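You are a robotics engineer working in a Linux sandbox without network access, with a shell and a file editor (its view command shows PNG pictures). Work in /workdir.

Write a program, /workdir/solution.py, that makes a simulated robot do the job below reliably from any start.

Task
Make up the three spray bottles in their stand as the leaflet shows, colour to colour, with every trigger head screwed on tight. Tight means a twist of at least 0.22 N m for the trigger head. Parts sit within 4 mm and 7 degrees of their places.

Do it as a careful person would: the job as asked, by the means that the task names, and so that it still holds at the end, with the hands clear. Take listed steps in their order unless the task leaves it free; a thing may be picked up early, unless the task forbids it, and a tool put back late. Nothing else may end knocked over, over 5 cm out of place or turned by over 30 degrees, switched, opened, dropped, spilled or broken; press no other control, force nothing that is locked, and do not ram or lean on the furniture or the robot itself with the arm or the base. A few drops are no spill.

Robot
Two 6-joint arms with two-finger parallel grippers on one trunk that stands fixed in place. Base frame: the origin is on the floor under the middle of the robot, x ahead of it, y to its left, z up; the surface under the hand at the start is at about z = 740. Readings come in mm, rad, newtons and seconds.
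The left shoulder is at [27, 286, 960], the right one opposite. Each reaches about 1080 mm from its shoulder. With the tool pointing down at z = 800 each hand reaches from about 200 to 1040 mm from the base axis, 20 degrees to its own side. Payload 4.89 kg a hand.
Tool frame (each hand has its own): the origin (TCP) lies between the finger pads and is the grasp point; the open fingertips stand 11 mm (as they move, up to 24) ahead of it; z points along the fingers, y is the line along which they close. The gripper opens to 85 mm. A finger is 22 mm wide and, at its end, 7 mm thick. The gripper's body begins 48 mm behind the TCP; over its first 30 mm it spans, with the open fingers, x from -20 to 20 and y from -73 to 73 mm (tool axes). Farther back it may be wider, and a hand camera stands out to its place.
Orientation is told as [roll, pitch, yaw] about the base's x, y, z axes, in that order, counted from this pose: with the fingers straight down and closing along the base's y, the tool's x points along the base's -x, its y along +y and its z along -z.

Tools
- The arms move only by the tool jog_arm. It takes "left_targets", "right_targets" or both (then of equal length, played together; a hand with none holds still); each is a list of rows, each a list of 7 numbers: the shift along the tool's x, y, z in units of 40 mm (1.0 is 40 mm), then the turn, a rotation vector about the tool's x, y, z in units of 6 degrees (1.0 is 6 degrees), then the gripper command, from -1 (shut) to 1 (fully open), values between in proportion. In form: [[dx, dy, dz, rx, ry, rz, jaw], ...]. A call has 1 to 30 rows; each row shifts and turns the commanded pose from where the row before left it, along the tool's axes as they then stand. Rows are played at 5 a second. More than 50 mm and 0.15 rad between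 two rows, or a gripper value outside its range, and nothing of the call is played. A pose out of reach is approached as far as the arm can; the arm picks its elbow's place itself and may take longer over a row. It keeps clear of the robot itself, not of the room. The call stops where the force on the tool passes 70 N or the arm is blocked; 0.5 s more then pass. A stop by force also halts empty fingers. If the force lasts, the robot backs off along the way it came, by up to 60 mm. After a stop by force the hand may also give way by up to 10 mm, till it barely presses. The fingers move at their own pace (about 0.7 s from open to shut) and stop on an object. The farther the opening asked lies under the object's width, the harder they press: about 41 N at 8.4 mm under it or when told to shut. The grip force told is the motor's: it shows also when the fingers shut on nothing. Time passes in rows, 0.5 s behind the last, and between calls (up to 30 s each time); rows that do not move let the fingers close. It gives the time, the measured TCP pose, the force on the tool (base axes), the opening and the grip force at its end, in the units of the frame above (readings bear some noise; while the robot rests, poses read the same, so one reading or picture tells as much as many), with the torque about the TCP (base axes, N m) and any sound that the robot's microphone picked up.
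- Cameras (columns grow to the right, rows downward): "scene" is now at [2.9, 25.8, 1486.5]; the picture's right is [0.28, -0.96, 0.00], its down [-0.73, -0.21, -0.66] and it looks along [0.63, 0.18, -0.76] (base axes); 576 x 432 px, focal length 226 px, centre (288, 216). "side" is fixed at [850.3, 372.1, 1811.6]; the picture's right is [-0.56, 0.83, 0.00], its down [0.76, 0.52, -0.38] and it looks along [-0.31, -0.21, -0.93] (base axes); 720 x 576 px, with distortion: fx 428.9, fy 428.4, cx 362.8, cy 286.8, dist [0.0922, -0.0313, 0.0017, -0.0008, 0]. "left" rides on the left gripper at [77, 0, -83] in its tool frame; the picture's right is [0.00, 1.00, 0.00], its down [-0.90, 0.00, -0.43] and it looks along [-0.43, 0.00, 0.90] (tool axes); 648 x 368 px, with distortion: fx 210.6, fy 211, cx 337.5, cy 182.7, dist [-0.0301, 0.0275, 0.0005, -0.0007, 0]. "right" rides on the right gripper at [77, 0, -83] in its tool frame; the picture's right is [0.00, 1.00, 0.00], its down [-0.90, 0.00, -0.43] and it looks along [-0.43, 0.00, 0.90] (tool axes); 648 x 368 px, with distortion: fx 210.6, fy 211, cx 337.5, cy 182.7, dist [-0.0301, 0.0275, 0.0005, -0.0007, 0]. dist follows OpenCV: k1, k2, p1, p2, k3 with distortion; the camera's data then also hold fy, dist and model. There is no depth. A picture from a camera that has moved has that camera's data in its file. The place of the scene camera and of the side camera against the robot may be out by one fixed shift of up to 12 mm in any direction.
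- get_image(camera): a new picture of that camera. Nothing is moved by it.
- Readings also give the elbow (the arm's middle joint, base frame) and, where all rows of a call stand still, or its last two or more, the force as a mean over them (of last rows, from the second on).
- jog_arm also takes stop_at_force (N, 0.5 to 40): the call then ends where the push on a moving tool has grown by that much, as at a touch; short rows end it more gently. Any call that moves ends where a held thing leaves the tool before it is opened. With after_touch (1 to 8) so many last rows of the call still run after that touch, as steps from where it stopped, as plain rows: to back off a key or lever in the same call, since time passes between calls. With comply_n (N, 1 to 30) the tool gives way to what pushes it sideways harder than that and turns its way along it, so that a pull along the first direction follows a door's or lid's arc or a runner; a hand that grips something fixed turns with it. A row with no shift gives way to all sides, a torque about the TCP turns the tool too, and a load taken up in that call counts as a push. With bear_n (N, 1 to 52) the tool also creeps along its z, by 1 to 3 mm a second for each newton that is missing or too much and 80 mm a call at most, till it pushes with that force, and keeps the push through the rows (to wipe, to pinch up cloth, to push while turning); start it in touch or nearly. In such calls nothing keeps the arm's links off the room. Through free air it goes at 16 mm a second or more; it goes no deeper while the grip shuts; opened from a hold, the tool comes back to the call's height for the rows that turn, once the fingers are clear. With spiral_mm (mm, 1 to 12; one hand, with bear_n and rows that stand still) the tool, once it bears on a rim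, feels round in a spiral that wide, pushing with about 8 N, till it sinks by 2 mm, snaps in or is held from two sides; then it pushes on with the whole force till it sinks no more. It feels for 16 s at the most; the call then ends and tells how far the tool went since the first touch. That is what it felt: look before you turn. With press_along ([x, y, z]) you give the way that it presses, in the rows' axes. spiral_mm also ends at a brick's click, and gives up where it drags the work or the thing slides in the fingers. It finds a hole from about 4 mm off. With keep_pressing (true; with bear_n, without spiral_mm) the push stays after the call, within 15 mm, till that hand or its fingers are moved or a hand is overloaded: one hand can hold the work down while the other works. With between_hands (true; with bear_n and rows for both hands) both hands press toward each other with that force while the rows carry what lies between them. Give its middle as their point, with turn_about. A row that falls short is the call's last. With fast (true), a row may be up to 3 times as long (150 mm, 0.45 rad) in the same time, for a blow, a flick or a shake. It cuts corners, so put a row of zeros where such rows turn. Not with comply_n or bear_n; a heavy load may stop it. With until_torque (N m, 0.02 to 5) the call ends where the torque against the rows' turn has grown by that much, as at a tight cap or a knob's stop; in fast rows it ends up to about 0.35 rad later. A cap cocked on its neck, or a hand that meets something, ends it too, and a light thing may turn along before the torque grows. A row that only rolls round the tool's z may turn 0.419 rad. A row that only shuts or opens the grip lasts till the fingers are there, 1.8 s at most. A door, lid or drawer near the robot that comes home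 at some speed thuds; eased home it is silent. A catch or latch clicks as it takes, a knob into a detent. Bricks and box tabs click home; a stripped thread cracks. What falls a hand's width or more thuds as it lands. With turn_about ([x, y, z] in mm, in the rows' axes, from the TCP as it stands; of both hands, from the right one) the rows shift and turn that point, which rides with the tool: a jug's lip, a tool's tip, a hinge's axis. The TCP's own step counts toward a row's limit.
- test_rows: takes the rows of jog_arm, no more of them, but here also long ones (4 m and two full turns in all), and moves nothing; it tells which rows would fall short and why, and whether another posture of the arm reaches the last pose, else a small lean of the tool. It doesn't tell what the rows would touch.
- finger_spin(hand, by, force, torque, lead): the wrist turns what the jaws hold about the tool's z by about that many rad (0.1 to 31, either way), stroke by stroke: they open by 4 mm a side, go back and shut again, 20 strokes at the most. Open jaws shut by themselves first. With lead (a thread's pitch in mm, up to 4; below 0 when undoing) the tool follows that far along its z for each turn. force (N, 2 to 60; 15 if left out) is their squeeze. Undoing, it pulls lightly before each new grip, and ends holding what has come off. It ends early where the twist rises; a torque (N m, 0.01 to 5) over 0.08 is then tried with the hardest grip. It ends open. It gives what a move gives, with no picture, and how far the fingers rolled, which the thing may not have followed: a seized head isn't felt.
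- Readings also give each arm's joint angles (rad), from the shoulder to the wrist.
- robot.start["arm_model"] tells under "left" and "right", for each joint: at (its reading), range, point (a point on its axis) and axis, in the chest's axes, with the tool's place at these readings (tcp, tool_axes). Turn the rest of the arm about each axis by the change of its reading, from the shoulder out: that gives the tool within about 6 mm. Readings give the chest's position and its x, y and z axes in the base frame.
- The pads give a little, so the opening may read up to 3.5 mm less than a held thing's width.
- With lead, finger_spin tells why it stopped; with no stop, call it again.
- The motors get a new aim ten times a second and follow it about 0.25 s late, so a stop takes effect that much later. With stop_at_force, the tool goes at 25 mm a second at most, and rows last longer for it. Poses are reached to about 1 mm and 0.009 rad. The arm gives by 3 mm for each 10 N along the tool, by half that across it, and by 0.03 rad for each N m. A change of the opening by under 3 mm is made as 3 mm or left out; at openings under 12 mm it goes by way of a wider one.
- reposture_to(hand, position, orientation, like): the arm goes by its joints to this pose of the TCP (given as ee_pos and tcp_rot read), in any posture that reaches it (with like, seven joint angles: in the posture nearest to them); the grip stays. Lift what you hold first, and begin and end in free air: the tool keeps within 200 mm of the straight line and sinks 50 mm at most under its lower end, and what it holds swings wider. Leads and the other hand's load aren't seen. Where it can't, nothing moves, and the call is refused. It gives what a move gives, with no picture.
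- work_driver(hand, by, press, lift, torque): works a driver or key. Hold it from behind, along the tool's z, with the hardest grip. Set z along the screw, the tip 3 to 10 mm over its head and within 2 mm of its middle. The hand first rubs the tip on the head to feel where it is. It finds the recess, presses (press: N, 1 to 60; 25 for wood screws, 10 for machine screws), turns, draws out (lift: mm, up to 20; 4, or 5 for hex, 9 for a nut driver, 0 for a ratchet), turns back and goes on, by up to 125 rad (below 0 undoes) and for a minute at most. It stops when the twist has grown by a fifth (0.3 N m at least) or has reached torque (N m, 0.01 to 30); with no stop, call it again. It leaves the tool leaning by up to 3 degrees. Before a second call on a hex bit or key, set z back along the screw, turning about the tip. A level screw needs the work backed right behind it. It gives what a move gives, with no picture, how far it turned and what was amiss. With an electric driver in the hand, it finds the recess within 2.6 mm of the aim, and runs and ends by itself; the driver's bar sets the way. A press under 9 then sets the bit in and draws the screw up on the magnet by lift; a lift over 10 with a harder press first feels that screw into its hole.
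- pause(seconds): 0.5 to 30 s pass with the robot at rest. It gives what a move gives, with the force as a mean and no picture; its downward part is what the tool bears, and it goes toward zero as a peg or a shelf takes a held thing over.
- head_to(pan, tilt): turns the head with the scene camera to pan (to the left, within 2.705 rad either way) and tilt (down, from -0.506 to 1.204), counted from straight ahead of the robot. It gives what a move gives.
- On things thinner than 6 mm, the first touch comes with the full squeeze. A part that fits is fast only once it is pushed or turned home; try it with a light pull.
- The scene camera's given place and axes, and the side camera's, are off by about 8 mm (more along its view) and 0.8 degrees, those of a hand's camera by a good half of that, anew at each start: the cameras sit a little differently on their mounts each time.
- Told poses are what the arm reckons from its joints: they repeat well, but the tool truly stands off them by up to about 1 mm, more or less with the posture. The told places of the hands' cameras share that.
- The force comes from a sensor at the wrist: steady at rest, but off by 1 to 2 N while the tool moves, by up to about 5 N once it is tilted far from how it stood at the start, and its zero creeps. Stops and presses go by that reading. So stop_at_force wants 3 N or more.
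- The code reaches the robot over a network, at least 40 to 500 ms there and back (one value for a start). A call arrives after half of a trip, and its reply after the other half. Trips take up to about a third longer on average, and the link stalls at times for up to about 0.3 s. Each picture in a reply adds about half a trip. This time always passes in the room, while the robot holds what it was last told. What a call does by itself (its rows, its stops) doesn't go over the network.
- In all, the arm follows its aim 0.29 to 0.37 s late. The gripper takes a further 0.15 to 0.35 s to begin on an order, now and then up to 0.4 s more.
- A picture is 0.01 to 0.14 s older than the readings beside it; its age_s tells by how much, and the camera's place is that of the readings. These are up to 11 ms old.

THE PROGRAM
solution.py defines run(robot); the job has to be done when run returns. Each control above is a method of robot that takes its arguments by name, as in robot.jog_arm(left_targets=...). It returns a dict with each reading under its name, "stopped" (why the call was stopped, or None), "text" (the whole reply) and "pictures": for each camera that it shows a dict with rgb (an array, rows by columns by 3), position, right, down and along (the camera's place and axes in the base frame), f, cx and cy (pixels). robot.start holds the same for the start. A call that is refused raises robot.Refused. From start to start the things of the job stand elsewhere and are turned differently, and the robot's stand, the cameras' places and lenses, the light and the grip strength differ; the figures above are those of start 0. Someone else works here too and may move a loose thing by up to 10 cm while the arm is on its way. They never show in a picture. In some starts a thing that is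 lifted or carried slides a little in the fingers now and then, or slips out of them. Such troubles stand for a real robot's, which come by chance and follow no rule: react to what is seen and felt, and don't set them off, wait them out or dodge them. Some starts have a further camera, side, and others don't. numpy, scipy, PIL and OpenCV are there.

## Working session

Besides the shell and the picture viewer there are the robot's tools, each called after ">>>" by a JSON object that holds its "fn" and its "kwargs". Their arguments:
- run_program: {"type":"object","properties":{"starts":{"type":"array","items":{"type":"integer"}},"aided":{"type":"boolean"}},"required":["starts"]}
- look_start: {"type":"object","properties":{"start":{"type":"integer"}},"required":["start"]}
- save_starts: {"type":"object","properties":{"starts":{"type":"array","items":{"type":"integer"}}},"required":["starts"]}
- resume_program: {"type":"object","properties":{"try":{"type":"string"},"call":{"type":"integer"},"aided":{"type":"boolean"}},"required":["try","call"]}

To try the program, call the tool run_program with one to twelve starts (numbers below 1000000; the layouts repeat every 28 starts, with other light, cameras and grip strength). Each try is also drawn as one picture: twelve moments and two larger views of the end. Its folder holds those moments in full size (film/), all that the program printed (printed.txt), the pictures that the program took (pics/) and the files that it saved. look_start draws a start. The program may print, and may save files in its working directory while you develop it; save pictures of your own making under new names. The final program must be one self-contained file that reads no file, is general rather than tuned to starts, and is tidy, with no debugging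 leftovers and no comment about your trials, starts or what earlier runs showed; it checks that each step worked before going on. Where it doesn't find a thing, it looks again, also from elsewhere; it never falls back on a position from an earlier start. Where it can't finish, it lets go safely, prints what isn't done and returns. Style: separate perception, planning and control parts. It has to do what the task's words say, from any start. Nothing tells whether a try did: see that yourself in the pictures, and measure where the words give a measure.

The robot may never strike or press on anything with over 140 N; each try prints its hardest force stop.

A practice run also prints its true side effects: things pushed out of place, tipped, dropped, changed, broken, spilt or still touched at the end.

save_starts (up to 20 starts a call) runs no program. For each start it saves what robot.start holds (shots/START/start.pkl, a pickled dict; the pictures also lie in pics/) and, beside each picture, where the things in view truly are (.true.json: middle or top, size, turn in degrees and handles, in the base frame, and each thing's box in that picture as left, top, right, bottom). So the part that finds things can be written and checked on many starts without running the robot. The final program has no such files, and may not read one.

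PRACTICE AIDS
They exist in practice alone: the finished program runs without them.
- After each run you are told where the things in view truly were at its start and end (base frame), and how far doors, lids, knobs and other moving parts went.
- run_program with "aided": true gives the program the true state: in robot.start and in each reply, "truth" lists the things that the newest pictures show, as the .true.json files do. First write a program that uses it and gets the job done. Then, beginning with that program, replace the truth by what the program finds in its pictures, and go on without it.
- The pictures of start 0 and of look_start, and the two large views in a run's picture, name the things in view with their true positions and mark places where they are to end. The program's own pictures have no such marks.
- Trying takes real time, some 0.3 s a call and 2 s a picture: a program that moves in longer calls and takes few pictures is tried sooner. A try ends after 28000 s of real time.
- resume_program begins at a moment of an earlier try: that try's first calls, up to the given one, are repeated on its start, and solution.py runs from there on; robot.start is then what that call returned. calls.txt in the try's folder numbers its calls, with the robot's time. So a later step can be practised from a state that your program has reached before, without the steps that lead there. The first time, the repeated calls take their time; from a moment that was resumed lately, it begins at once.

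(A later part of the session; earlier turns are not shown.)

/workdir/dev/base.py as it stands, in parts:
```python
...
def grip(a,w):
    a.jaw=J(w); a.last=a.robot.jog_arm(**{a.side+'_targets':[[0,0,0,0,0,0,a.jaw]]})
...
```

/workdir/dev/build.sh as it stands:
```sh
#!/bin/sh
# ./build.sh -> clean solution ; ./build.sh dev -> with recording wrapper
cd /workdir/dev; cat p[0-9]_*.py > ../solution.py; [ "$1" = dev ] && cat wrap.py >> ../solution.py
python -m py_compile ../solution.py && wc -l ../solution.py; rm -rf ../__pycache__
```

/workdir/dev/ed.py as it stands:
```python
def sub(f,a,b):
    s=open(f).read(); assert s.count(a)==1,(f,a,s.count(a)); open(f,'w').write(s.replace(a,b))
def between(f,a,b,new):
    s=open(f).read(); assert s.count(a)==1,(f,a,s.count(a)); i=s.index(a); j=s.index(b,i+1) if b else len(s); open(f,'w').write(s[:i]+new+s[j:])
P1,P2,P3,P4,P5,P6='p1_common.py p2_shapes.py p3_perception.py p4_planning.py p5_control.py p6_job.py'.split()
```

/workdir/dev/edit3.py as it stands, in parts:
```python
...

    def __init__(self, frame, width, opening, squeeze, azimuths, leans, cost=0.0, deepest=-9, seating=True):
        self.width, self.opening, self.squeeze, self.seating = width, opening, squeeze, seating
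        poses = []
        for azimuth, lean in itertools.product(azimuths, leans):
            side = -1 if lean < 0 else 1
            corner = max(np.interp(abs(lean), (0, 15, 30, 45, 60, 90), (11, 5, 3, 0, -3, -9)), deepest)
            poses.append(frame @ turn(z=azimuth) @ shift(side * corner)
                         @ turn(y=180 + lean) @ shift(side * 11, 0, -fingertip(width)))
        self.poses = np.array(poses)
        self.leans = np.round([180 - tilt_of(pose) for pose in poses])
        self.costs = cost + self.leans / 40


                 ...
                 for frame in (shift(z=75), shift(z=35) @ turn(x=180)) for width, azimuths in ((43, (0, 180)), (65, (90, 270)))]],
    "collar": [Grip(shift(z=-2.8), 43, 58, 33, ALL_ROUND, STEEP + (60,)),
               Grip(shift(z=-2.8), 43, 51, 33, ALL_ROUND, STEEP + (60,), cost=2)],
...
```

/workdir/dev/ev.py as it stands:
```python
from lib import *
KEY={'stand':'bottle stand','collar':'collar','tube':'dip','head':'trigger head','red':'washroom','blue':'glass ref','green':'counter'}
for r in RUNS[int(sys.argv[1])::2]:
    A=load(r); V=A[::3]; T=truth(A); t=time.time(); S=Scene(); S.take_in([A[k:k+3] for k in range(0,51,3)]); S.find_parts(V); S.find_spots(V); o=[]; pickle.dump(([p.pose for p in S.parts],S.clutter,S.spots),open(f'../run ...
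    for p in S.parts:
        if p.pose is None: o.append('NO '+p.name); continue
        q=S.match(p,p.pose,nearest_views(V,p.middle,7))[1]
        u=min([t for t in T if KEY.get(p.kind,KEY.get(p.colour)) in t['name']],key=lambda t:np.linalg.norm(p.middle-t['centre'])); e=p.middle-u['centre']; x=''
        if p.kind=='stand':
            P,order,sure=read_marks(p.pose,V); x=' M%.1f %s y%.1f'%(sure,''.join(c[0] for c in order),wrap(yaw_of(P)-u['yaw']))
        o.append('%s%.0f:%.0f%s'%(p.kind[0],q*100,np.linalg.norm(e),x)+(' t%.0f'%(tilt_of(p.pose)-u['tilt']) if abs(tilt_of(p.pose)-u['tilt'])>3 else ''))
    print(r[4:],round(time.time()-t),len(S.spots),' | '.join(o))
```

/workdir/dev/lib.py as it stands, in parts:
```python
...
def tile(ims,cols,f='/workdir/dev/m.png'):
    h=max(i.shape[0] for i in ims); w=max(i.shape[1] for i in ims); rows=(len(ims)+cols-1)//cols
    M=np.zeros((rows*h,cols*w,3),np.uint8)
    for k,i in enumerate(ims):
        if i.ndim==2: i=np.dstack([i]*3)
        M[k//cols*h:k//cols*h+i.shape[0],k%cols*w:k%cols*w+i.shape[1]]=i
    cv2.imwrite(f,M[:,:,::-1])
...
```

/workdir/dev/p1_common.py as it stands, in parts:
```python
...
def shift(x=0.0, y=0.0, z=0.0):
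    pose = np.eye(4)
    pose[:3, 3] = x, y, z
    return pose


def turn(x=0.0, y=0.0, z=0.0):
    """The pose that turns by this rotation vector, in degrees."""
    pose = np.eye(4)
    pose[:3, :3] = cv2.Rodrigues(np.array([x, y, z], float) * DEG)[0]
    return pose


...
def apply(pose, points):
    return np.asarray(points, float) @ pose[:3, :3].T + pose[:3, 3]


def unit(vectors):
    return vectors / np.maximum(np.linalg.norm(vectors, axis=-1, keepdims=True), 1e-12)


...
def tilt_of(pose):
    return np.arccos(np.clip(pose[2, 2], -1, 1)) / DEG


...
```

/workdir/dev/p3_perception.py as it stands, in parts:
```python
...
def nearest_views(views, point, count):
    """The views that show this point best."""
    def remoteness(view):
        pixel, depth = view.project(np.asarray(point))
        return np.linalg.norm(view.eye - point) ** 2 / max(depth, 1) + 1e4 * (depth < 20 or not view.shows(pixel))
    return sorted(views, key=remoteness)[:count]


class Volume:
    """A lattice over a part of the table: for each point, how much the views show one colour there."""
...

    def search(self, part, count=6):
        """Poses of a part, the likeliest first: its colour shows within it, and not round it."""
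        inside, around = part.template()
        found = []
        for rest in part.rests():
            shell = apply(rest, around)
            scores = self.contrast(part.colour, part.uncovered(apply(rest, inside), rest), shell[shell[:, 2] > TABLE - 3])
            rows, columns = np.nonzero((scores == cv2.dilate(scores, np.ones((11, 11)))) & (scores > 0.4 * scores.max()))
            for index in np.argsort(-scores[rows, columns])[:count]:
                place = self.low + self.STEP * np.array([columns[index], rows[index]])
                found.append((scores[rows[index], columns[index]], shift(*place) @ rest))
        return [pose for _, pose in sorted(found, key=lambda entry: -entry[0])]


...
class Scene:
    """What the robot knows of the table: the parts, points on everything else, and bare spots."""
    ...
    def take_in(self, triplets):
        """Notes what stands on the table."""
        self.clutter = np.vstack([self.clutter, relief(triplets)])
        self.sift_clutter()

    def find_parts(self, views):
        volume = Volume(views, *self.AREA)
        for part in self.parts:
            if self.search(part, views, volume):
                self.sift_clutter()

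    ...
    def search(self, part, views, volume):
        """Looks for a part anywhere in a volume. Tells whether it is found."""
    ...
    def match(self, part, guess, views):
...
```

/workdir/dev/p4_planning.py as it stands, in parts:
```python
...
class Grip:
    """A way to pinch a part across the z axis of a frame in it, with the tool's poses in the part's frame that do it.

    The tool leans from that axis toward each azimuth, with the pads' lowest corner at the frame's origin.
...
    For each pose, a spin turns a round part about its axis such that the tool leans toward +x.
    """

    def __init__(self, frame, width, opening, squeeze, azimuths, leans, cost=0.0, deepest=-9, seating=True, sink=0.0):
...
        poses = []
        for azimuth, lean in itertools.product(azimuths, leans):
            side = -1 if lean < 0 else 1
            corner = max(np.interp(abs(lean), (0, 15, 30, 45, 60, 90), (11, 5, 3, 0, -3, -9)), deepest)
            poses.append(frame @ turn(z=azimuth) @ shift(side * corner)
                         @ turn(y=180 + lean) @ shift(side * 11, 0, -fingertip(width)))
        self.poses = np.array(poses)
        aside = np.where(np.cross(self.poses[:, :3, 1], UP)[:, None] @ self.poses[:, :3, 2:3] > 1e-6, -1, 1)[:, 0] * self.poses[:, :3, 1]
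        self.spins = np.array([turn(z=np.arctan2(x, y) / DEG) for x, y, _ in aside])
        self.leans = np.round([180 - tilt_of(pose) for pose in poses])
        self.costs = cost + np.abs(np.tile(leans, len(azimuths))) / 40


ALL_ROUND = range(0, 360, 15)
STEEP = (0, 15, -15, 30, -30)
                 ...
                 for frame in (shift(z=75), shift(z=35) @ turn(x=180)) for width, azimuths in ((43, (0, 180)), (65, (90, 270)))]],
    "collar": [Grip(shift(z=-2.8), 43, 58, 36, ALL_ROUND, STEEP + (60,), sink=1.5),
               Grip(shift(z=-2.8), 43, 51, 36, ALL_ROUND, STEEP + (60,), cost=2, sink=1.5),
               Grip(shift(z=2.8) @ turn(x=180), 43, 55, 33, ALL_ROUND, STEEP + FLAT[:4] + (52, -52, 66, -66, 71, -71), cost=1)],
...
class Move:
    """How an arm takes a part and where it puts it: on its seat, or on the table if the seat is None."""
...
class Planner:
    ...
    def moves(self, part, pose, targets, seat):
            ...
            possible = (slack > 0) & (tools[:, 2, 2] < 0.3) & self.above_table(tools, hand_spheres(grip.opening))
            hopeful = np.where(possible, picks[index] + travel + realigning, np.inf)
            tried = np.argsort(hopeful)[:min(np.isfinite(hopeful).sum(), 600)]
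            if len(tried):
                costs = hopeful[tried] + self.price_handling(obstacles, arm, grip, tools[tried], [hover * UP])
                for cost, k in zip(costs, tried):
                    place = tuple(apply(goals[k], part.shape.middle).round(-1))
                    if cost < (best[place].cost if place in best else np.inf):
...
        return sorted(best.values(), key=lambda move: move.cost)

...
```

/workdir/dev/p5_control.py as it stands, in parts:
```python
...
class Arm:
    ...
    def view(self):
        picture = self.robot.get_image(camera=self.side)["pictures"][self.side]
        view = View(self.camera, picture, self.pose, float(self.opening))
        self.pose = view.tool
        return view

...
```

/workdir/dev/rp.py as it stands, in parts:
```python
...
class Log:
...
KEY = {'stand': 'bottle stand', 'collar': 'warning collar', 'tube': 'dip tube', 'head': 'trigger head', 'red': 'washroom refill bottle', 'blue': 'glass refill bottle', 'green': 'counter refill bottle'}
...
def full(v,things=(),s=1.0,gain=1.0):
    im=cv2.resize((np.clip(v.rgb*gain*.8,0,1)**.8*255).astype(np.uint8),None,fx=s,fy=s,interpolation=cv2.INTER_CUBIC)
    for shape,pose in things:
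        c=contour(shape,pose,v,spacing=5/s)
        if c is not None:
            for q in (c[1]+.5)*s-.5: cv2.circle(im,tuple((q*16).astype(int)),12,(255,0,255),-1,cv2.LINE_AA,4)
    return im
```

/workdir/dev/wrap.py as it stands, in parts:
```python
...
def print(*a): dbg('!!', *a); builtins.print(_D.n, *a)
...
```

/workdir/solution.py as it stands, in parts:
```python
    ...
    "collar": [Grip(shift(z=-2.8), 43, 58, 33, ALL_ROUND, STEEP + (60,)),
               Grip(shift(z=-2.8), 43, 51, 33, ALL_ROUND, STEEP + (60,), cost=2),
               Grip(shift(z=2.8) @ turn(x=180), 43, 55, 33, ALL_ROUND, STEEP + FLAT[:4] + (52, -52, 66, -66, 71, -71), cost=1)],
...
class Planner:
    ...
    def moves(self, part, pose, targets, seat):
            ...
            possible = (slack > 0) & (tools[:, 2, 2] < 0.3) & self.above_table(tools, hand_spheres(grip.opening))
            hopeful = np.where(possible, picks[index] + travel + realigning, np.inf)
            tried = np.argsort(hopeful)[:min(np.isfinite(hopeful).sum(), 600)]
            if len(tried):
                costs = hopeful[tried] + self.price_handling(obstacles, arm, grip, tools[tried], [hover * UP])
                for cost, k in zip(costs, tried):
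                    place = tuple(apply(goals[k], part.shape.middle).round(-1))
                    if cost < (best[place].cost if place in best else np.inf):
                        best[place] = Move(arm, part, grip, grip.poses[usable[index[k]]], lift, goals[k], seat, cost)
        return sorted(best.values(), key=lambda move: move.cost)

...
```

```bash
cd /workdir/dev; python - <<'E'
from ed import *
sub(P4,"cost=0.0, deepest=-9, seating=True):\n        self.width, self.opening, self.squeeze, self.seating = width, opening, squeeze, seating","cost=0.0, deepest=-9, seating=True, sink=0.0):\n        self.width, self.opening, self.squeeze, self.seating, self.sink = width, opening, squeeze, seating, sink")
sub(P4,"    For each pose, a spin turns","    The pads go in deeper by the sink, even if they then touch what the part rests on.\n    For each pose, a spin turns")
sub(P4,"43, 58, 33, ALL_ROUND, STEEP + (60,)),","43, 58, 36, ALL_ROUND, STEEP + (60,), sink=1.5),")
sub(P4,"43, 51, 33, ALL_ROUND, STEEP + (60,), cost=2),","43, 51, 36, ALL_ROUND, STEEP + (60,), cost=2, sink=1.5),")
sub(P4,"                        best[place] = Move(arm, part, grip, grip.poses[usable[index[k]]], lift, goals[k], seat, cost)","                        grasp = shift(z=-grip.sink) @ grip.poses[usable[index[k]]]\n                        best[place] = Move(arm, part, grip, grasp, lift, goals[k], seat, cost)")
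E
sed -i 's/S.take_in(\[A\[k:k+3\] for k in range(0,51,3)\],S.parts)/S.take_in([A[k:k+3] for k in range(0,51,3)]); S.find_parts(V)/' ev.py
export OMP_NUM_THREADS=1; (timeout 560 python ev.py 0 > e0.txt 2>&1 & timeout 560 python ev.py 1 > e1.txt 2>&1; wait); cat e0.txt e1.txt | sed 's/ | / /g' | cut -c1-150
```

```text
start11 45 170 s70:1 M0.1 rbg y0.3 b68:3 b66:2 b70:1 h65:2 h61:0 h60:2 c79:1 c79:0 c80:1 t49:1 t47:2 t45:2
start19 43 131 s65:0 M1.1 rbg y-0.1 b75:2 b74:1 b74:1 h64:1 h59:2 h71:1 c84:2 c81:1 c66:2 t45:1 t43:1 t42:1
start25 44 161 s74:2 M1.5 rbg y0.5 b79:3 b74:3 b76:1 h64:2 h64:0 h71:1 c83:1 c82:2 c77:3 t46:1 t43:1 t43:2
start4 44 211 s64:1 M4.3 rbg y0.1 b75:3 b75:1 b78:2 h62:2 h59:2 h68:3 c79:1 c78:1 c77:1 t45:3 t47:3 t44:2
start8 45 132 s67:1 M0.0 rbg y0.2 b75:2 b77:1 b73:1 h65:1 h66:2 h62:1 c77:2 c72:1 c71:2 t48:1 t47:2 t45:1
start12 45 212 s70:1 M0.4 rbg y0.4 b78:1 b75:0 b69:0 h66:1 h66:2 h57:1 c85:1 c82:1 c75:1 t49:0 t48:1 t47:2
start22 44 166 s68:1 M0.6 rbg y0.4 b79:2 b83:1 b81:1 h67:2 h61:2 h77:2 c83:1 c82:1 c69:1 t48:2 t47:2 t43:2
start27 44 242 s75:0 M0.6 rbg y0.2 b75:2 b55:1 b76:1 h62:1 h65:1 h67:1 c80:1 c76:1 c79:1 t47:1 t44:1 t44:1
start5 45 203 s78:1 M0.2 rbg y-0.3 b78:1 b67:1 b75:1 h66:2 h61:2 h63:1 c85:1 c84:1 c83:1 t46:2 t44:1 t43:1
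start9 43 172 s65:1 M1.4 rbg y-0.3 b71:2 b63:1 b68:1 h72:2 h63:1 h70:1 c76:1 c74:1 c70:2 t48:2 t46:2 t42:2
```

```bash
cd /workdir/dev; ./build.sh dev; cat > t9.py <<'E'
from ck import *
for run in sys.argv[1:]:
    L=Log(run); V=[L.view(n) for n in L.pics[:51:3]]; S=Scene(); vol=Volume(V,*S.AREA)
    T=[t for v in V for t in v.truth]
    for part in [S.stand]+S.collars[:1]:
        true={tuple(t['centre']) for t in T if t['name']==KEY[part.kind]}; G=vol.search(part); o=[]; seen=[]
        for k,g in enumerate(G):
            m=apply(g,part.shape.middle)
            if sum(np.linalg.norm(m-s)<part.shape.radius/2+15 for s in seen)<2 and len(seen)<42:
                seen.append(m); d=min(np.linalg.norm(m-c) for c in true)
                if d<70:
                    p,mark=S.match(part,g,nearest_views(V,m,7)); o.append('%d:%.0f/t%.0f->%.0f m%.2f'%(len(seen),d,tilt_of(g),min(np.linalg.norm(apply(p,part.shape.middle)-c) for c in true),mark))
        print(run,part.kind,o)
E
OMP_NUM_THREADS=1 timeout 550 python t9.py 029_start31 029_start35 030_start41 032_start52
```

```text
2107 ../solution.py
029_start31 stand ['1:4/t0->2 m0.54', '3:4/t0->2 m0.54']
029_start31 collar ['1:3/t0->3 m0.70', '2:5/t0->2 m0.71', '3:6/t0->2 m0.68', '19:18/t90->16 m0.26']
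029_start35 stand ['1:2/t0->4 m0.67', '2:23/t0->24 m0.15']
029_start35 collar ['1:5/t0->1 m0.77', '8:7/t0->4 m0.61', '11:5/t0->5 m0.69', '18:25/t90->22 m0.21', '21:26/t90->23 m0.22', '22:29/t90->20 m0.50']
030_start41 stand ['1:1/t0->2 m0.74', '5:11/t0->1 m0.74']
030_start41 collar ['1:2/t0->2 m0.79', '2:0/t0->2 m0.79', '3:7/t0->1 m0.80', '4:23/t90->13 m0.33', '17:20/t90->16 m0.26', '19:22/t90->18 m0.31']
032_start52 stand ['1:1/t0->1 m0.79', '3:50/t0->50 m0.20']
032_start52 collar ['1:3/t0->1 m0.86', '2:6/t0->1 m0.74', '6:19/t90->6 m0.43']
```

```bash
cd /workdir/dev; head -4 ../runs/030_start41/dbg.txt | cut -c1-150;  head -3 ../runs/032_start52/dbg.txt | cut -c1-150; cat > t9.py <<'E'
from ck import *
for run in sys.argv[1:]:
    L=Log(run); A=[L.view(n) for n in L.pics[:51]]; V=A[::3]; S=Scene(); S.take_in([A[k:k+3] for k in range(0,51,3)]); S.find_parts(V)
    T=[t for v in V for t in v.truth]
    print(run,[(p.name,None if p.pose is None else round(min(np.linalg.norm(p.middle-t['centre']) for t in T if t['name']==KEY.get(p.kind,KEY.get(p.colour))))) for p in S.parts])
E
export OMP_NUM_THREADS=1; timeout 550 python t9.py 029_start31 029_start35 & timeout 550 python t9.py 030_start41 032_start52; wait
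```

```text
107 100 take_in missing ['stand'] 45617
107 100 FIND stand [520. 150. 740.]
114 136 take_in missing [] 42849
128 150 marks ['red', 'blue', 'green'] 1.5
106 99 take_in missing ['collar'] 41380
114 137 marks ['red', 'blue', 'green'] 1.5
122 145 marks ['red', 'blue', 'green'] 5.5
030_start41 [('stand', 1), ('red bottle', 3), ('blue bottle', 1), ('green bottle', 1), ('red head', 3), ('blue head', 2), ('green head', 1), ('collar', 1), ('collar', 1), ('collar', 1), ('tube', 3), ('tube', 2), ('tube', 2)]
032_start52 [('stand', 1), ('red bottle', 2), ('blue bottle', 1), ('green bottle', 1), ('red head', 2), ('blue head', 2), ('green head', 2), ('collar', 1), ('collar', 1), ('collar', None), ('tube', 1), ('tube', 1), ('tube', 0)]
029_start31 [('stand', 2), ('red bottle', 2), ('blue bottle', 2), ('green bottle', 1), ('red head', 1), ('blue head', 1), ('green head', 0), ('collar', 2), ('collar', 3), ('collar', 2), ('tube', 2), ('tube', 2), ('tube', 2)]
029_start35 [('stand', 2), ('red bottle', 2), ('blue bottle', 1), ('green bottle', 3), ('red head', 2), ('blue head', 2), ('green head', 4), ('collar', 1), ('collar', 3), ('collar', 3), ('tube', 3), ('tube', 2), ('tube', 2)]
```

```bash
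cd /workdir/dev; sed -i 's/def search(self, part, count=6)/def search(self, part, count=12)/' p3_perception.py; OMP_NUM_THREADS=1 python t9.py 032_start52; ./build.sh dev; rm -rf ../runs/03{3,4}_start51 ../runs/031_*; sed -i '/031_/d' resume.txt
```

```text
032_start52 [('stand', 1), ('red bottle', 2), ('blue bottle', 1), ('green bottle', 1), ('red head', 2), ('blue head', 2), ('green head', 2), ('collar', 1), ('collar', 1), ('collar', None), ('tube', 1), ('tube', 1), ('tube', 0)]
2107 ../solution.py
```

>>> {"fn": "run_program", "kwargs": {"starts": [60,61,62,64,65,67,68,78], "aided": true}}

```text
start 60: the program ran to its end; ended at 1379 s after 827 calls; force stops 0; side effects: none; picture: runs/035_start60/film.png
truly, at the start (base frame, mm): bottle stand middle [511.0, 39.0, 763.0], turned -46.0 degrees; washroom refill bottle middle [535.0, 405.0, 834.0], turned -90.0 degrees; warning collar middle [651.0, 250.0, 751.0], turned -178.0 degrees; dip tube middle [440.0, -300.0, 835.0], turned -90.0 degrees; glass refill bottle middle [758.0, 318.0, 826.0], turned 113.0 degrees; warning collar middle [631.0, 469.0, 751.0], turned 32.0 degrees; dip tube middle [535.0, -300.0, 835.0], turned -90.0 degrees; counter refill bottle middle [338.0, 576.0, 772.0], turned 17.0 degrees; warning collar middle [438.0, 235.0, 745.0], turned 169.0 degrees; dip tube middle [630.0, -300.0, 835.0], turned -90.0 degrees; trigger head middle [729.0, -328.0, 759.0], turned 46.0 degrees; trigger head middle [385.0, -169.0, 762.0], turned -169.0 degrees; trigger head middle [535.0, -194.0, 782.0], turned 180.0 degrees; spray leaflet middle [828.0, 23.0, 873.0], turned -86.0 degrees; cistern block box middle [660.0, -435.0, 781.0], turned -86.0 degrees; trigger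 board middle [535.0, -240.0, 764.0], turned -90.0 degrees
truly, at the end (base frame, mm): bottle stand middle [511.0, 39.0, 763.0], turned -46.0 degrees; washroom refill bottle middle [432.0, 122.0, 839.0], turned -47.0 degrees; warning collar middle [590.0, -43.0, 899.0], turned 163.0 degrees; dip tube middle [512.0, 39.0, 854.0], turned -62.0 degrees; glass refill bottle middle [512.0, 39.0, 839.0], turned 136.0 degrees; warning collar middle [512.0, 38.0, 899.0], turned -17.0 degrees; dip tube middle [590.0, -44.0, 854.0], turned -63.0 degrees; counter refill bottle middle [590.0, -44.0, 839.0], turned -46.0 degrees; warning collar middle [431.0, 121.0, 899.0], turned 169.0 degrees; dip tube middle [432.0, 121.0, 854.0], turned -47.0 degrees; trigger head middle [420.0, 110.0, 940.0], turned -46.0 degrees; trigger head middle [500.0, 28.0, 940.0], turned -48.0 degrees; trigger head middle [578.0, -55.0, 940.0], turned -46.0 degrees; bathroom cleaner ticket middle [586.0, 768.0, 771.0], turned -90.0 degrees; bleach ticket middle [586.0, 672.0, 771.0], turned -90.0 degrees
truly, parts that move: yellow display tray left inner wall turns from 90 (shut) to 0 (open) degrees: 0 at the start, 0 to 0 on the way, 0 at the end
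827 All three bottles are made up.
calls 827 robot s 1378 real s 2286

start 61: the program ran to its end; ended at 1488 s after 790 calls; force stops 0; side effects: none; picture: runs/035_start61/film.png
truly, at the start (base frame, mm): bottle stand middle [509.0, 220.0, 763.0], turned -92.0 degrees; washroom refill bottle middle [435.0, 555.0, 834.0], turned -90.0 degrees; warning collar middle [276.0, 538.0, 751.0], turned -93.0 degrees; dip tube middle [343.0, -193.0, 835.0], turned -89.0 degrees; glass refill bottle middle [571.0, 471.0, 834.0], turned -32.0 degrees; warning collar middle [278.0, 421.0, 751.0], turned -162.0 degrees; dip tube middle [438.0, -190.0, 835.0], turned -89.0 degrees; counter refill bottle middle [364.0, 195.0, 826.0], turned 172.0 degrees; warning collar middle [271.0, 606.0, 750.0], turned -78.0 degrees; dip tube middle [533.0, -188.0, 835.0], turned -89.0 degrees; trigger head middle [633.0, -171.0, 757.0], turned -29.0 degrees; trigger head middle [295.0, -31.0, 762.0], turned 115.0 degrees; trigger head middle [436.0, -84.0, 782.0], turned -179.0 degrees; spray leaflet middle [734.0, 173.0, 873.0], turned -98.0 degrees; cistern block box middle [560.0, -285.0, 781.0], turned -86.0 degrees; cistern block box middle [650.0, -280.0, 781.0], turned -96.0 degrees
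truly, at the end (base frame, mm): bottle stand middle [509.0, 220.0, 763.0], turned -92.0 degrees; washroom refill bottle middle [514.0, 335.0, 839.0], turned -93.0 degrees; warning collar middle [503.0, 105.0, 899.0], turned -87.0 degrees; dip tube middle [503.0, 105.0, 854.0], turned -67.0 degrees; glass refill bottle middle [508.0, 220.0, 839.0], turned -93.0 degrees; warning collar middle [515.0, 334.0, 899.0], turned -62.0 degrees; dip tube middle [508.0, 219.0, 854.0], turned -43.0 degrees; counter refill bottle middle [504.0, 105.0, 839.0], turned 87.0 degrees; warning collar middle [508.0, 220.0, 899.0], turned -167.0 degrees; dip tube middle [513.0, 335.0, 854.0], turned -7.0 degrees; trigger head middle [497.0, 336.0, 940.0], turned -92.0 degrees; trigger head middle [492.0, 221.0, 940.0], turned -92.0 degrees; trigger head middle [487.0, 106.0, 940.0], turned -92.0 degrees; bleach ticket middle [486.0, 822.0, 771.0], turned -90.0 degrees; toilet cleaner ticket middle [534.0, 822.0, 771.0], turned -90.0 degrees; small floor cleaner bottle middle [616.0, 840.0, 829.0], turned -100.0 degrees
truly, parts that move: yellow display tray left inner wall turns from 90 (shut) to 0 (open) degrees: 0 at the start, 0 to 0 on the way, 0 at the end; yellow display tray left front ear turns from 90 (shut) to 0 (open) degrees: 0 at the start, 0 to 0 on the way, 0 at the end; yellow display tray front wall turns from 90 (shut) to 0 (open) degrees: 0 at the start, 0 to 0 on the way, 0 at the end; yellow display tray right front ear turns from 90 (shut) to 0 (open) degrees: 0 at the start, 0 to 0 on the way, 0 at the end
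391 tube: it slipped out of the fingers; trying again
790 All three bottles are made up.
calls 790 robot s 1488 real s 2449

start 62: the program ran to its end; ended at 1263 s after 791 calls; force stops 0; side effects: none; picture: runs/035_start62/film.png
truly, at the start (base frame, mm): bottle stand middle [541.0, 118.0, 763.0], turned 100.0 degrees; washroom refill bottle middle [485.0, 455.0, 834.0], turned -90.0 degrees; warning collar middle [407.0, 197.0, 745.0], turned 175.0 degrees; dip tube middle [379.0, -272.0, 835.0], turned -94.0 degrees; glass refill bottle middle [808.0, 481.0, 826.0], turned -159.0 degrees; warning collar middle [429.0, 538.0, 745.0], turned 104.0 degrees; dip tube middle [474.0, -279.0, 835.0], turned -94.0 degrees; counter refill bottle middle [316.0, 265.0, 826.0], turned -79.0 degrees; warning collar middle [525.0, 536.0, 745.0], turned -43.0 degrees; dip tube middle [569.0, -286.0, 835.0], turned -94.0 degrees; trigger head middle [301.0, 19.0, 757.0], turned 163.0 degrees; trigger head middle [672.0, -258.0, 757.0], turned 116.0 degrees; trigger head middle [482.0, -173.0, 782.0], turned 176.0 degrees; cistern block box middle [610.0, -385.0, 781.0], turned -86.0 degrees; cistern block box middle [700.0, -380.0, 781.0], turned -96.0 degrees; yellow display tray left inner wall middle [655.0, -481.0, 741.0], turned to 0.0 degrees (shut 90.0, open 0.0)
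truly, at the end (base frame, mm): bottle stand middle [541.0, 118.0, 763.0], turned 100.0 degrees; washroom refill bottle middle [561.0, 5.0, 839.0], turned -80.0 degrees; warning collar middle [561.0, 6.0, 899.0], turned 157.0 degrees; dip tube middle [521.0, 231.0, 854.0], turned -36.0 degrees; glass refill bottle middle [540.0, 118.0, 839.0], turned 99.0 degrees; warning collar middle [521.0, 231.0, 899.0], turned 59.0 degrees; dip tube middle [560.0, 5.0, 854.0], turned -89.0 degrees; counter refill bottle middle [521.0, 232.0, 839.0], turned -81.0 degrees; warning collar middle [541.0, 117.0, 899.0], turned -78.0 degrees; dip tube middle [541.0, 118.0, 854.0], turned -26.0 degrees; trigger head middle [577.0, 8.0, 940.0], turned 99.0 degrees; trigger head middle [556.0, 121.0, 940.0], turned 100.0 degrees; trigger head middle [537.0, 235.0, 940.0], turned 100.0 degrees; bleach ticket middle [536.0, 722.0, 771.0], turned -90.0 degrees; bathroom cleaner ticket middle [536.0, 818.0, 771.0], turned -90.0 degrees; toilet cleaner ticket middle [584.0, 722.0, 771.0], turned -90.0 degrees
truly, parts that move: yellow display tray left inner wall turns from 90 (shut) to 0 (open) degrees: 0 at the start, 0 to 0 on the way, 0 at the end; yellow display tray front wall turns from 90 (shut) to 0 (open) degrees: 0 at the start, 0 to 0 on the way, 0 at the end
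791 All three bottles are made up.
calls 791 robot s 1263 real s 2117

start 64: the program ran to its end; ended at 1548 s after 840 calls; force stops 0; side effects: none; picture: runs/035_start64/film.png
truly, at the start (base frame, mm): bottle stand middle [549.0, 249.0, 763.0], turned -93.0 degrees; washroom refill bottle middle [458.0, 542.0, 834.0], turned -180.0 degrees; warning collar middle [714.0, 613.0, 745.0], turned -135.0 degrees; dip tube middle [390.0, -100.0, 835.0], turned -90.0 degrees; glass refill bottle middle [587.0, 787.0, 765.0], turned 162.0 degrees; warning collar middle [430.0, 324.0, 745.0], turned 147.0 degrees; dip tube middle [485.0, -100.0, 835.0], turned -90.0 degrees; counter refill bottle middle [326.0, 426.0, 826.0], turned 10.0 degrees; warning collar middle [338.0, 321.0, 745.0], turned 86.0 degrees; dip tube middle [580.0, -100.0, 835.0], turned -90.0 degrees; trigger head middle [429.0, -152.0, 762.0], turned -93.0 degrees; trigger head middle [326.0, 128.0, 757.0], turned 159.0 degrees; trigger head middle [511.0, -53.0, 765.0], turned -29.0 degrees; cistern block box middle [610.0, -235.0, 781.0], turned -86.0 degrees; cistern block box middle [700.0, -230.0, 781.0], turned -96.0 degrees; spray leaflet middle [757.0, 258.0, 873.0], turned -92.0 degrees
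truly, at the end (base frame, mm): bottle stand middle [549.0, 249.0, 763.0], turned -93.0 degrees; washroom refill bottle middle [555.0, 364.0, 839.0], turned 87.0 degrees; warning collar middle [549.0, 248.0, 899.0], turned -177.0 degrees; dip tube middle [548.0, 249.0, 854.0], turned -52.0 degrees; glass refill bottle middle [549.0, 249.0, 839.0], turned 87.0 degrees; warning collar middle [555.0, 365.0, 899.0], turned 157.0 degrees; dip tube middle [555.0, 364.0, 854.0], turned -45.0 degrees; counter refill bottle middle [544.0, 134.0, 839.0], turned -93.0 degrees; warning collar middle [543.0, 135.0, 899.0], turned 74.0 degrees; dip tube middle [544.0, 135.0, 854.0], turned -69.0 degrees; trigger head middle [538.0, 365.0, 940.0], turned -93.0 degrees; trigger head middle [532.0, 249.0, 940.0], turned -93.0 degrees; trigger head middle [527.0, 135.0, 940.0], turned -93.0 degrees; bleach ticket middle [536.0, 872.0, 771.0], turned -90.0 degrees; cistern block box middle [560.0, -825.0, 781.0], turned -87.0 degrees; toilet cleaner ticket middle [580.0, 873.0, 771.0], turned -90.0 degrees
truly, parts that move: yellow display tray left inner wall turns from 90 (shut) to 0 (open) degrees: 0 at the start, 0 to 0 on the way, 0 at the end; yellow display tray left front ear turns from 90 (shut) to 0 (open) degrees: 0 at the start, 0 to 0 on the way, 0 at the end; yellow display tray left wall top turns from 90 (shut) to 0 (open) degrees: 0 at the start, 0 to 0 on the way, 0 at the end; yellow display tray right front ear turns from 90 (shut) to 0 (open) degrees: 0 at the start, 0 to 0 on the way, 0 at the end
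840 All three bottles are made up.
calls 840 robot s 1548 real s 2499

start 65: the program ran to its end; ended at 1275 s after 831 calls; force stops 0; side effects: none; picture: runs/035_start65/film.png
truly, at the start (base frame, mm): bottle stand middle [641.0, 159.0, 763.0], turned -91.0 degrees; washroom refill bottle middle [535.0, 419.0, 834.0], turned -141.0 degrees; warning collar middle [419.0, 195.0, 745.0], turned 174.0 degrees; dip tube middle [466.0, -207.0, 835.0], turned -86.0 degrees; glass refill bottle middle [455.0, 585.0, 826.0], turned -17.0 degrees; warning collar middle [522.0, 144.0, 745.0], turned -92.0 degrees; dip tube middle [560.0, -200.0, 835.0], turned -86.0 degrees; counter refill bottle middle [664.0, 674.0, 762.0], turned 146.0 degrees; warning collar middle [654.0, 432.0, 753.0], turned 8.0 degrees; dip tube middle [655.0, -193.0, 835.0], turned -86.0 degrees; trigger head middle [647.0, -87.0, 782.0], turned -176.0 degrees; trigger head middle [742.0, -183.0, 760.0], turned 4.0 degrees; trigger head middle [553.0, -94.0, 782.0], turned -176.0 degrees; cistern block box middle [710.0, -335.0, 781.0], turned -86.0 degrees; yellow display tray left front ear middle [661.0, -489.0, 741.0], turned to 0.0 degrees (shut 90.0, open 0.0); cistern block box middle [800.0, -330.0, 781.0], turned -96.0 degrees
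truly, at the end (base frame, mm): bottle stand middle [641.0, 159.0, 763.0], turned -91.0 degrees; washroom refill bottle middle [643.0, 273.0, 839.0], turned -93.0 degrees; warning collar middle [643.0, 274.0, 899.0], turned 177.0 degrees; dip tube middle [639.0, 43.0, 854.0], turned -68.0 degrees; glass refill bottle middle [642.0, 159.0, 839.0], turned -92.0 degrees; warning collar middle [641.0, 160.0, 899.0], turned -89.0 degrees; dip tube middle [641.0, 159.0, 854.0], turned -65.0 degrees; counter refill bottle middle [639.0, 43.0, 839.0], turned -92.0 degrees; warning collar middle [638.0, 43.0, 899.0], turned -25.0 degrees; dip tube middle [643.0, 273.0, 854.0], turned -57.0 degrees; trigger head middle [627.0, 273.0, 940.0], turned -90.0 degrees; trigger head middle [625.0, 159.0, 940.0], turned -92.0 degrees; trigger head middle [622.0, 43.0, 940.0], turned -91.0 degrees
truly, parts that move: yellow display tray left front ear turns from 90 (shut) to 0 (open) degrees: 0 at the start, 0 to 0 on the way, 0 at the end; yellow display tray left inner wall turns from 90 (shut) to 0 (open) degrees: 0 at the start, 0 to 0 on the way, 0 at the end
222 green bottle: it isn't where it was; trying again
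349 collar: the hand met something; trying again
831 All three bottles are made up.
calls 831 robot s 1275 real s 2120

start 67: the program ran to its end; ended at 1672 s after 919 calls; force stops 0; side effects: none; picture: runs/035_start67/film.png
truly, at the start (base frame, mm): bottle stand middle [525.0, 111.0, 763.0], turned -93.0 degrees; washroom refill bottle middle [485.0, 455.0, 834.0], turned -90.0 degrees; warning collar middle [360.0, 304.0, 752.0], turned 163.0 degrees; dip tube middle [406.0, -287.0, 835.0], turned -93.0 degrees; glass refill bottle middle [616.0, 195.0, 826.0], turned 91.0 degrees; warning collar middle [587.0, 322.0, 753.0], turned -164.0 degrees; dip tube middle [501.0, -292.0, 835.0], turned -93.0 degrees; counter refill bottle middle [584.0, 640.0, 772.0], turned -154.0 degrees; warning collar middle [347.0, 377.0, 753.0], turned 106.0 degrees; dip tube middle [596.0, -298.0, 835.0], turned -93.0 degrees; trigger head middle [318.0, -314.0, 760.0], turned 174.0 degrees; trigger head middle [402.0, 170.0, 757.0], turned 45.0 degrees; trigger head middle [460.0, -226.0, 765.0], turned 0.0 degrees; cistern block box middle [610.0, -385.0, 781.0], turned -86.0 degrees; cistern block box middle [700.0, -380.0, 781.0], turned -96.0 degrees; yellow display tray left inner wall middle [655.0, -481.0, 741.0], turned to 0.0 degrees (shut 90.0, open 0.0)
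truly, at the end (base frame, mm): bottle stand middle [525.0, 111.0, 763.0], turned -93.0 degrees; washroom refill bottle middle [530.0, 225.0, 839.0], turned -93.0 degrees; warning collar middle [525.0, 111.0, 899.0], turned 156.0 degrees; dip tube middle [526.0, 111.0, 854.0], turned -62.0 degrees; glass refill bottle middle [525.0, 111.0, 839.0], turned 86.0 degrees; warning collar middle [519.0, -5.0, 899.0], turned 167.0 degrees; dip tube middle [531.0, 226.0, 854.0], turned -35.0 degrees; counter refill bottle middle [519.0, -5.0, 839.0], turned 87.0 degrees; warning collar middle [531.0, 225.0, 899.0], turned 101.0 degrees; dip tube middle [518.0, -5.0, 854.0], turned -53.0 degrees; trigger head middle [514.0, 226.0, 940.0], turned -93.0 degrees; trigger head middle [509.0, 112.0, 940.0], turned -92.0 degrees; trigger head middle [503.0, -4.0, 940.0], turned -93.0 degrees; bleach ticket middle [532.0, 722.0, 771.0], turned -90.0 degrees; bathroom cleaner ticket middle [536.0, 818.0, 771.0], turned -90.0 degrees; toilet cleaner ticket middle [584.0, 722.0, 771.0], turned -90.0 degrees
truly, parts that move: yellow display tray left inner wall turns from 90 (shut) to 0 (open) degrees: 0 at the start, 0 to 0 on the way, 0 at the end; yellow display tray front wall turns from 90 (shut) to 0 (open) degrees: 0 at the start, 0 to 0 on the way, 0 at the end; yellow display tray left front ear turns from 90 (shut) to 0 (open) degrees: 0 at the start, 0 to 0 on the way, 0 at the end
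919 All three bottles are made up.
calls 919 robot s 1672 real s 2677

start 68: the program ran to its end; ended at 1416 s after 802 calls; force stops 0; side effects: none; picture: runs/035_start68/film.png
truly, at the start (base frame, mm): bottle stand middle [509.0, 214.0, 763.0], turned -93.0 degrees; washroom refill bottle middle [435.0, 555.0, 834.0], turned -90.0 degrees; warning collar middle [329.0, 402.0, 751.0], turned 129.0 degrees; dip tube middle [301.0, -151.0, 835.0], turned -91.0 degrees; glass refill bottle middle [696.0, 515.0, 762.0], turned 127.0 degrees; warning collar middle [277.0, 546.0, 752.0], turned 99.0 degrees; dip tube middle [396.0, -152.0, 835.0], turned -91.0 degrees; counter refill bottle middle [663.0, 578.0, 826.0], turned 18.0 degrees; warning collar middle [359.0, 205.0, 745.0], turned -106.0 degrees; dip tube middle [491.0, -154.0, 835.0], turned -91.0 degrees; trigger head middle [513.0, -52.0, 782.0], turned 1.0 degrees; trigger head middle [265.0, 42.0, 758.0], turned 63.0 degrees; trigger head middle [438.0, -30.0, 765.0], turned -149.0 degrees; cistern block box middle [560.0, -285.0, 781.0], turned -86.0 degrees; cistern block box middle [650.0, -280.0, 781.0], turned -96.0 degrees; yellow display tray left inner wall middle [605.0, -381.0, 741.0], turned to 0.0 degrees (shut 90.0, open 0.0)
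truly, at the end (base frame, mm): bottle stand middle [509.0, 214.0, 763.0], turned -93.0 degrees; washroom refill bottle middle [514.0, 328.0, 839.0], turned -93.0 degrees; warning collar middle [511.0, 212.0, 899.0], turned 118.0 degrees; dip tube middle [514.0, 328.0, 854.0], turned -30.0 degrees; glass refill bottle middle [510.0, 213.0, 839.0], turned -93.0 degrees; warning collar middle [503.0, 98.0, 899.0], turned 92.0 degrees; dip tube middle [503.0, 99.0, 854.0], turned -62.0 degrees; counter refill bottle middle [503.0, 98.0, 839.0], turned -93.0 degrees; warning collar middle [514.0, 328.0, 899.0], turned -93.0 degrees; dip tube middle [510.0, 214.0, 854.0], turned -41.0 degrees; trigger head middle [497.0, 329.0, 940.0], turned -93.0 degrees; trigger head middle [493.0, 214.0, 940.0], turned -93.0 degrees; trigger head middle [487.0, 99.0, 940.0], turned -92.0 degrees; bleach ticket middle [486.0, 822.0, 771.0], turned -90.0 degrees; toilet cleaner ticket middle [534.0, 822.0, 771.0], turned -90.0 degrees; small floor cleaner bottle middle [616.0, 840.0, 829.0], turned -100.0 degrees
truly, parts that move: yellow display tray left inner wall turns from 90 (shut) to 0 (open) degrees: 0 at the start, 0 to 0 on the way, 0 at the end; yellow display tray left front ear turns from 90 (shut) to 0 (open) degrees: 0 at the start, 0 to 0 on the way, 0 at the end; yellow display tray right front ear turns from 90 (shut) to 0 (open) degrees: 0 at the start, 0 to 0 on the way, 0 at the end; yellow display tray front wall turns from 90 (shut) to 0 (open) degrees: 0 at the start, 0 to 0 on the way, 0 at the end
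802 All three bottles are made up.
calls 802 robot s 1416 real s 2321

start 78: the program ran to its end; ended at 1610 s after 846 calls; force stops 0; side effects: none; picture: runs/035_start78/film.png
truly, at the start (base frame, mm): bottle stand middle [583.0, 105.0, 763.0], turned -88.0 degrees; washroom refill bottle middle [574.0, 447.0, 834.0], turned -87.0 degrees; warning collar middle [473.0, -23.0, 745.0], turned 55.0 degrees; dip tube middle [510.0, -293.0, 835.0], turned -87.0 degrees; glass refill bottle middle [826.0, 465.0, 826.0], turned 88.0 degrees; warning collar middle [732.0, 462.0, 751.0], turned -78.0 degrees; dip tube middle [605.0, -288.0, 835.0], turned -87.0 degrees; counter refill bottle middle [496.0, 177.0, 762.0], turned 17.0 degrees; warning collar middle [693.0, 292.0, 750.0], turned 31.0 degrees; dip tube middle [700.0, -284.0, 835.0], turned -87.0 degrees; trigger head middle [795.0, -199.0, 757.0], turned 3.0 degrees; trigger head middle [456.0, -171.0, 762.0], turned 140.0 degrees; trigger head middle [599.0, -182.0, 782.0], turned -177.0 degrees; cistern block box middle [710.0, -385.0, 781.0], turned -86.0 degrees; trigger board middle [602.0, -229.0, 764.0], turned -87.0 degrees; spray leaflet middle [872.0, 98.0, 873.0], turned -91.0 degrees
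truly, at the end (base frame, mm): bottle stand middle [583.0, 105.0, 763.0], turned -88.0 degrees; washroom refill bottle middle [578.0, 219.0, 839.0], turned -88.0 degrees; warning collar middle [586.0, -11.0, 899.0], turned 64.0 degrees; dip tube middle [578.0, 219.0, 854.0], turned -50.0 degrees; glass refill bottle middle [583.0, 106.0, 839.0], turned 92.0 degrees; warning collar middle [584.0, 106.0, 899.0], turned -95.0 degrees; dip tube middle [586.0, -10.0, 854.0], turned -60.0 degrees; counter refill bottle middle [587.0, -11.0, 839.0], turned 91.0 degrees; warning collar middle [579.0, 219.0, 899.0], turned 32.0 degrees; dip tube middle [583.0, 105.0, 854.0], turned -66.0 degrees; trigger head middle [562.0, 218.0, 940.0], turned -87.0 degrees; trigger head middle [567.0, 105.0, 940.0], turned -88.0 degrees; trigger head middle [570.0, -12.0, 940.0], turned -86.0 degrees
truly, parts that move: yellow display tray left front ear turns from 90 (shut) to 0 (open) degrees: 0 at the start, 0 to 0 on the way, 0 at the end
846 All three bottles are made up.
calls 846 robot s 1610 real s 2486
```

```bash
cd /workdir/dev; cat > q1.py <<'E'
from rp import *
L=Log('035_start67'); S=shift(525,111,740)@turn(z=-93); ims=[]
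for side in (-1,1):
    c=apply(S,(0,0,90)); best=[]
    for n in L.pics[150:]:
        p=L.calls[n-1][2]['pictures']; p=p[L.calls[n-1][1]['camera']]; d=np.array(p['position'])-c
        best.append((side*unit(d)@S[:3,1]+0.7*(unit(-d)@p['along']),n))
    for _,n in sorted(best)[::-1][:7:4]:
        v=L.view(n); ims.append(full(v))
tile(ims,2)
E
python q1.py
```

```text
(no output)
```

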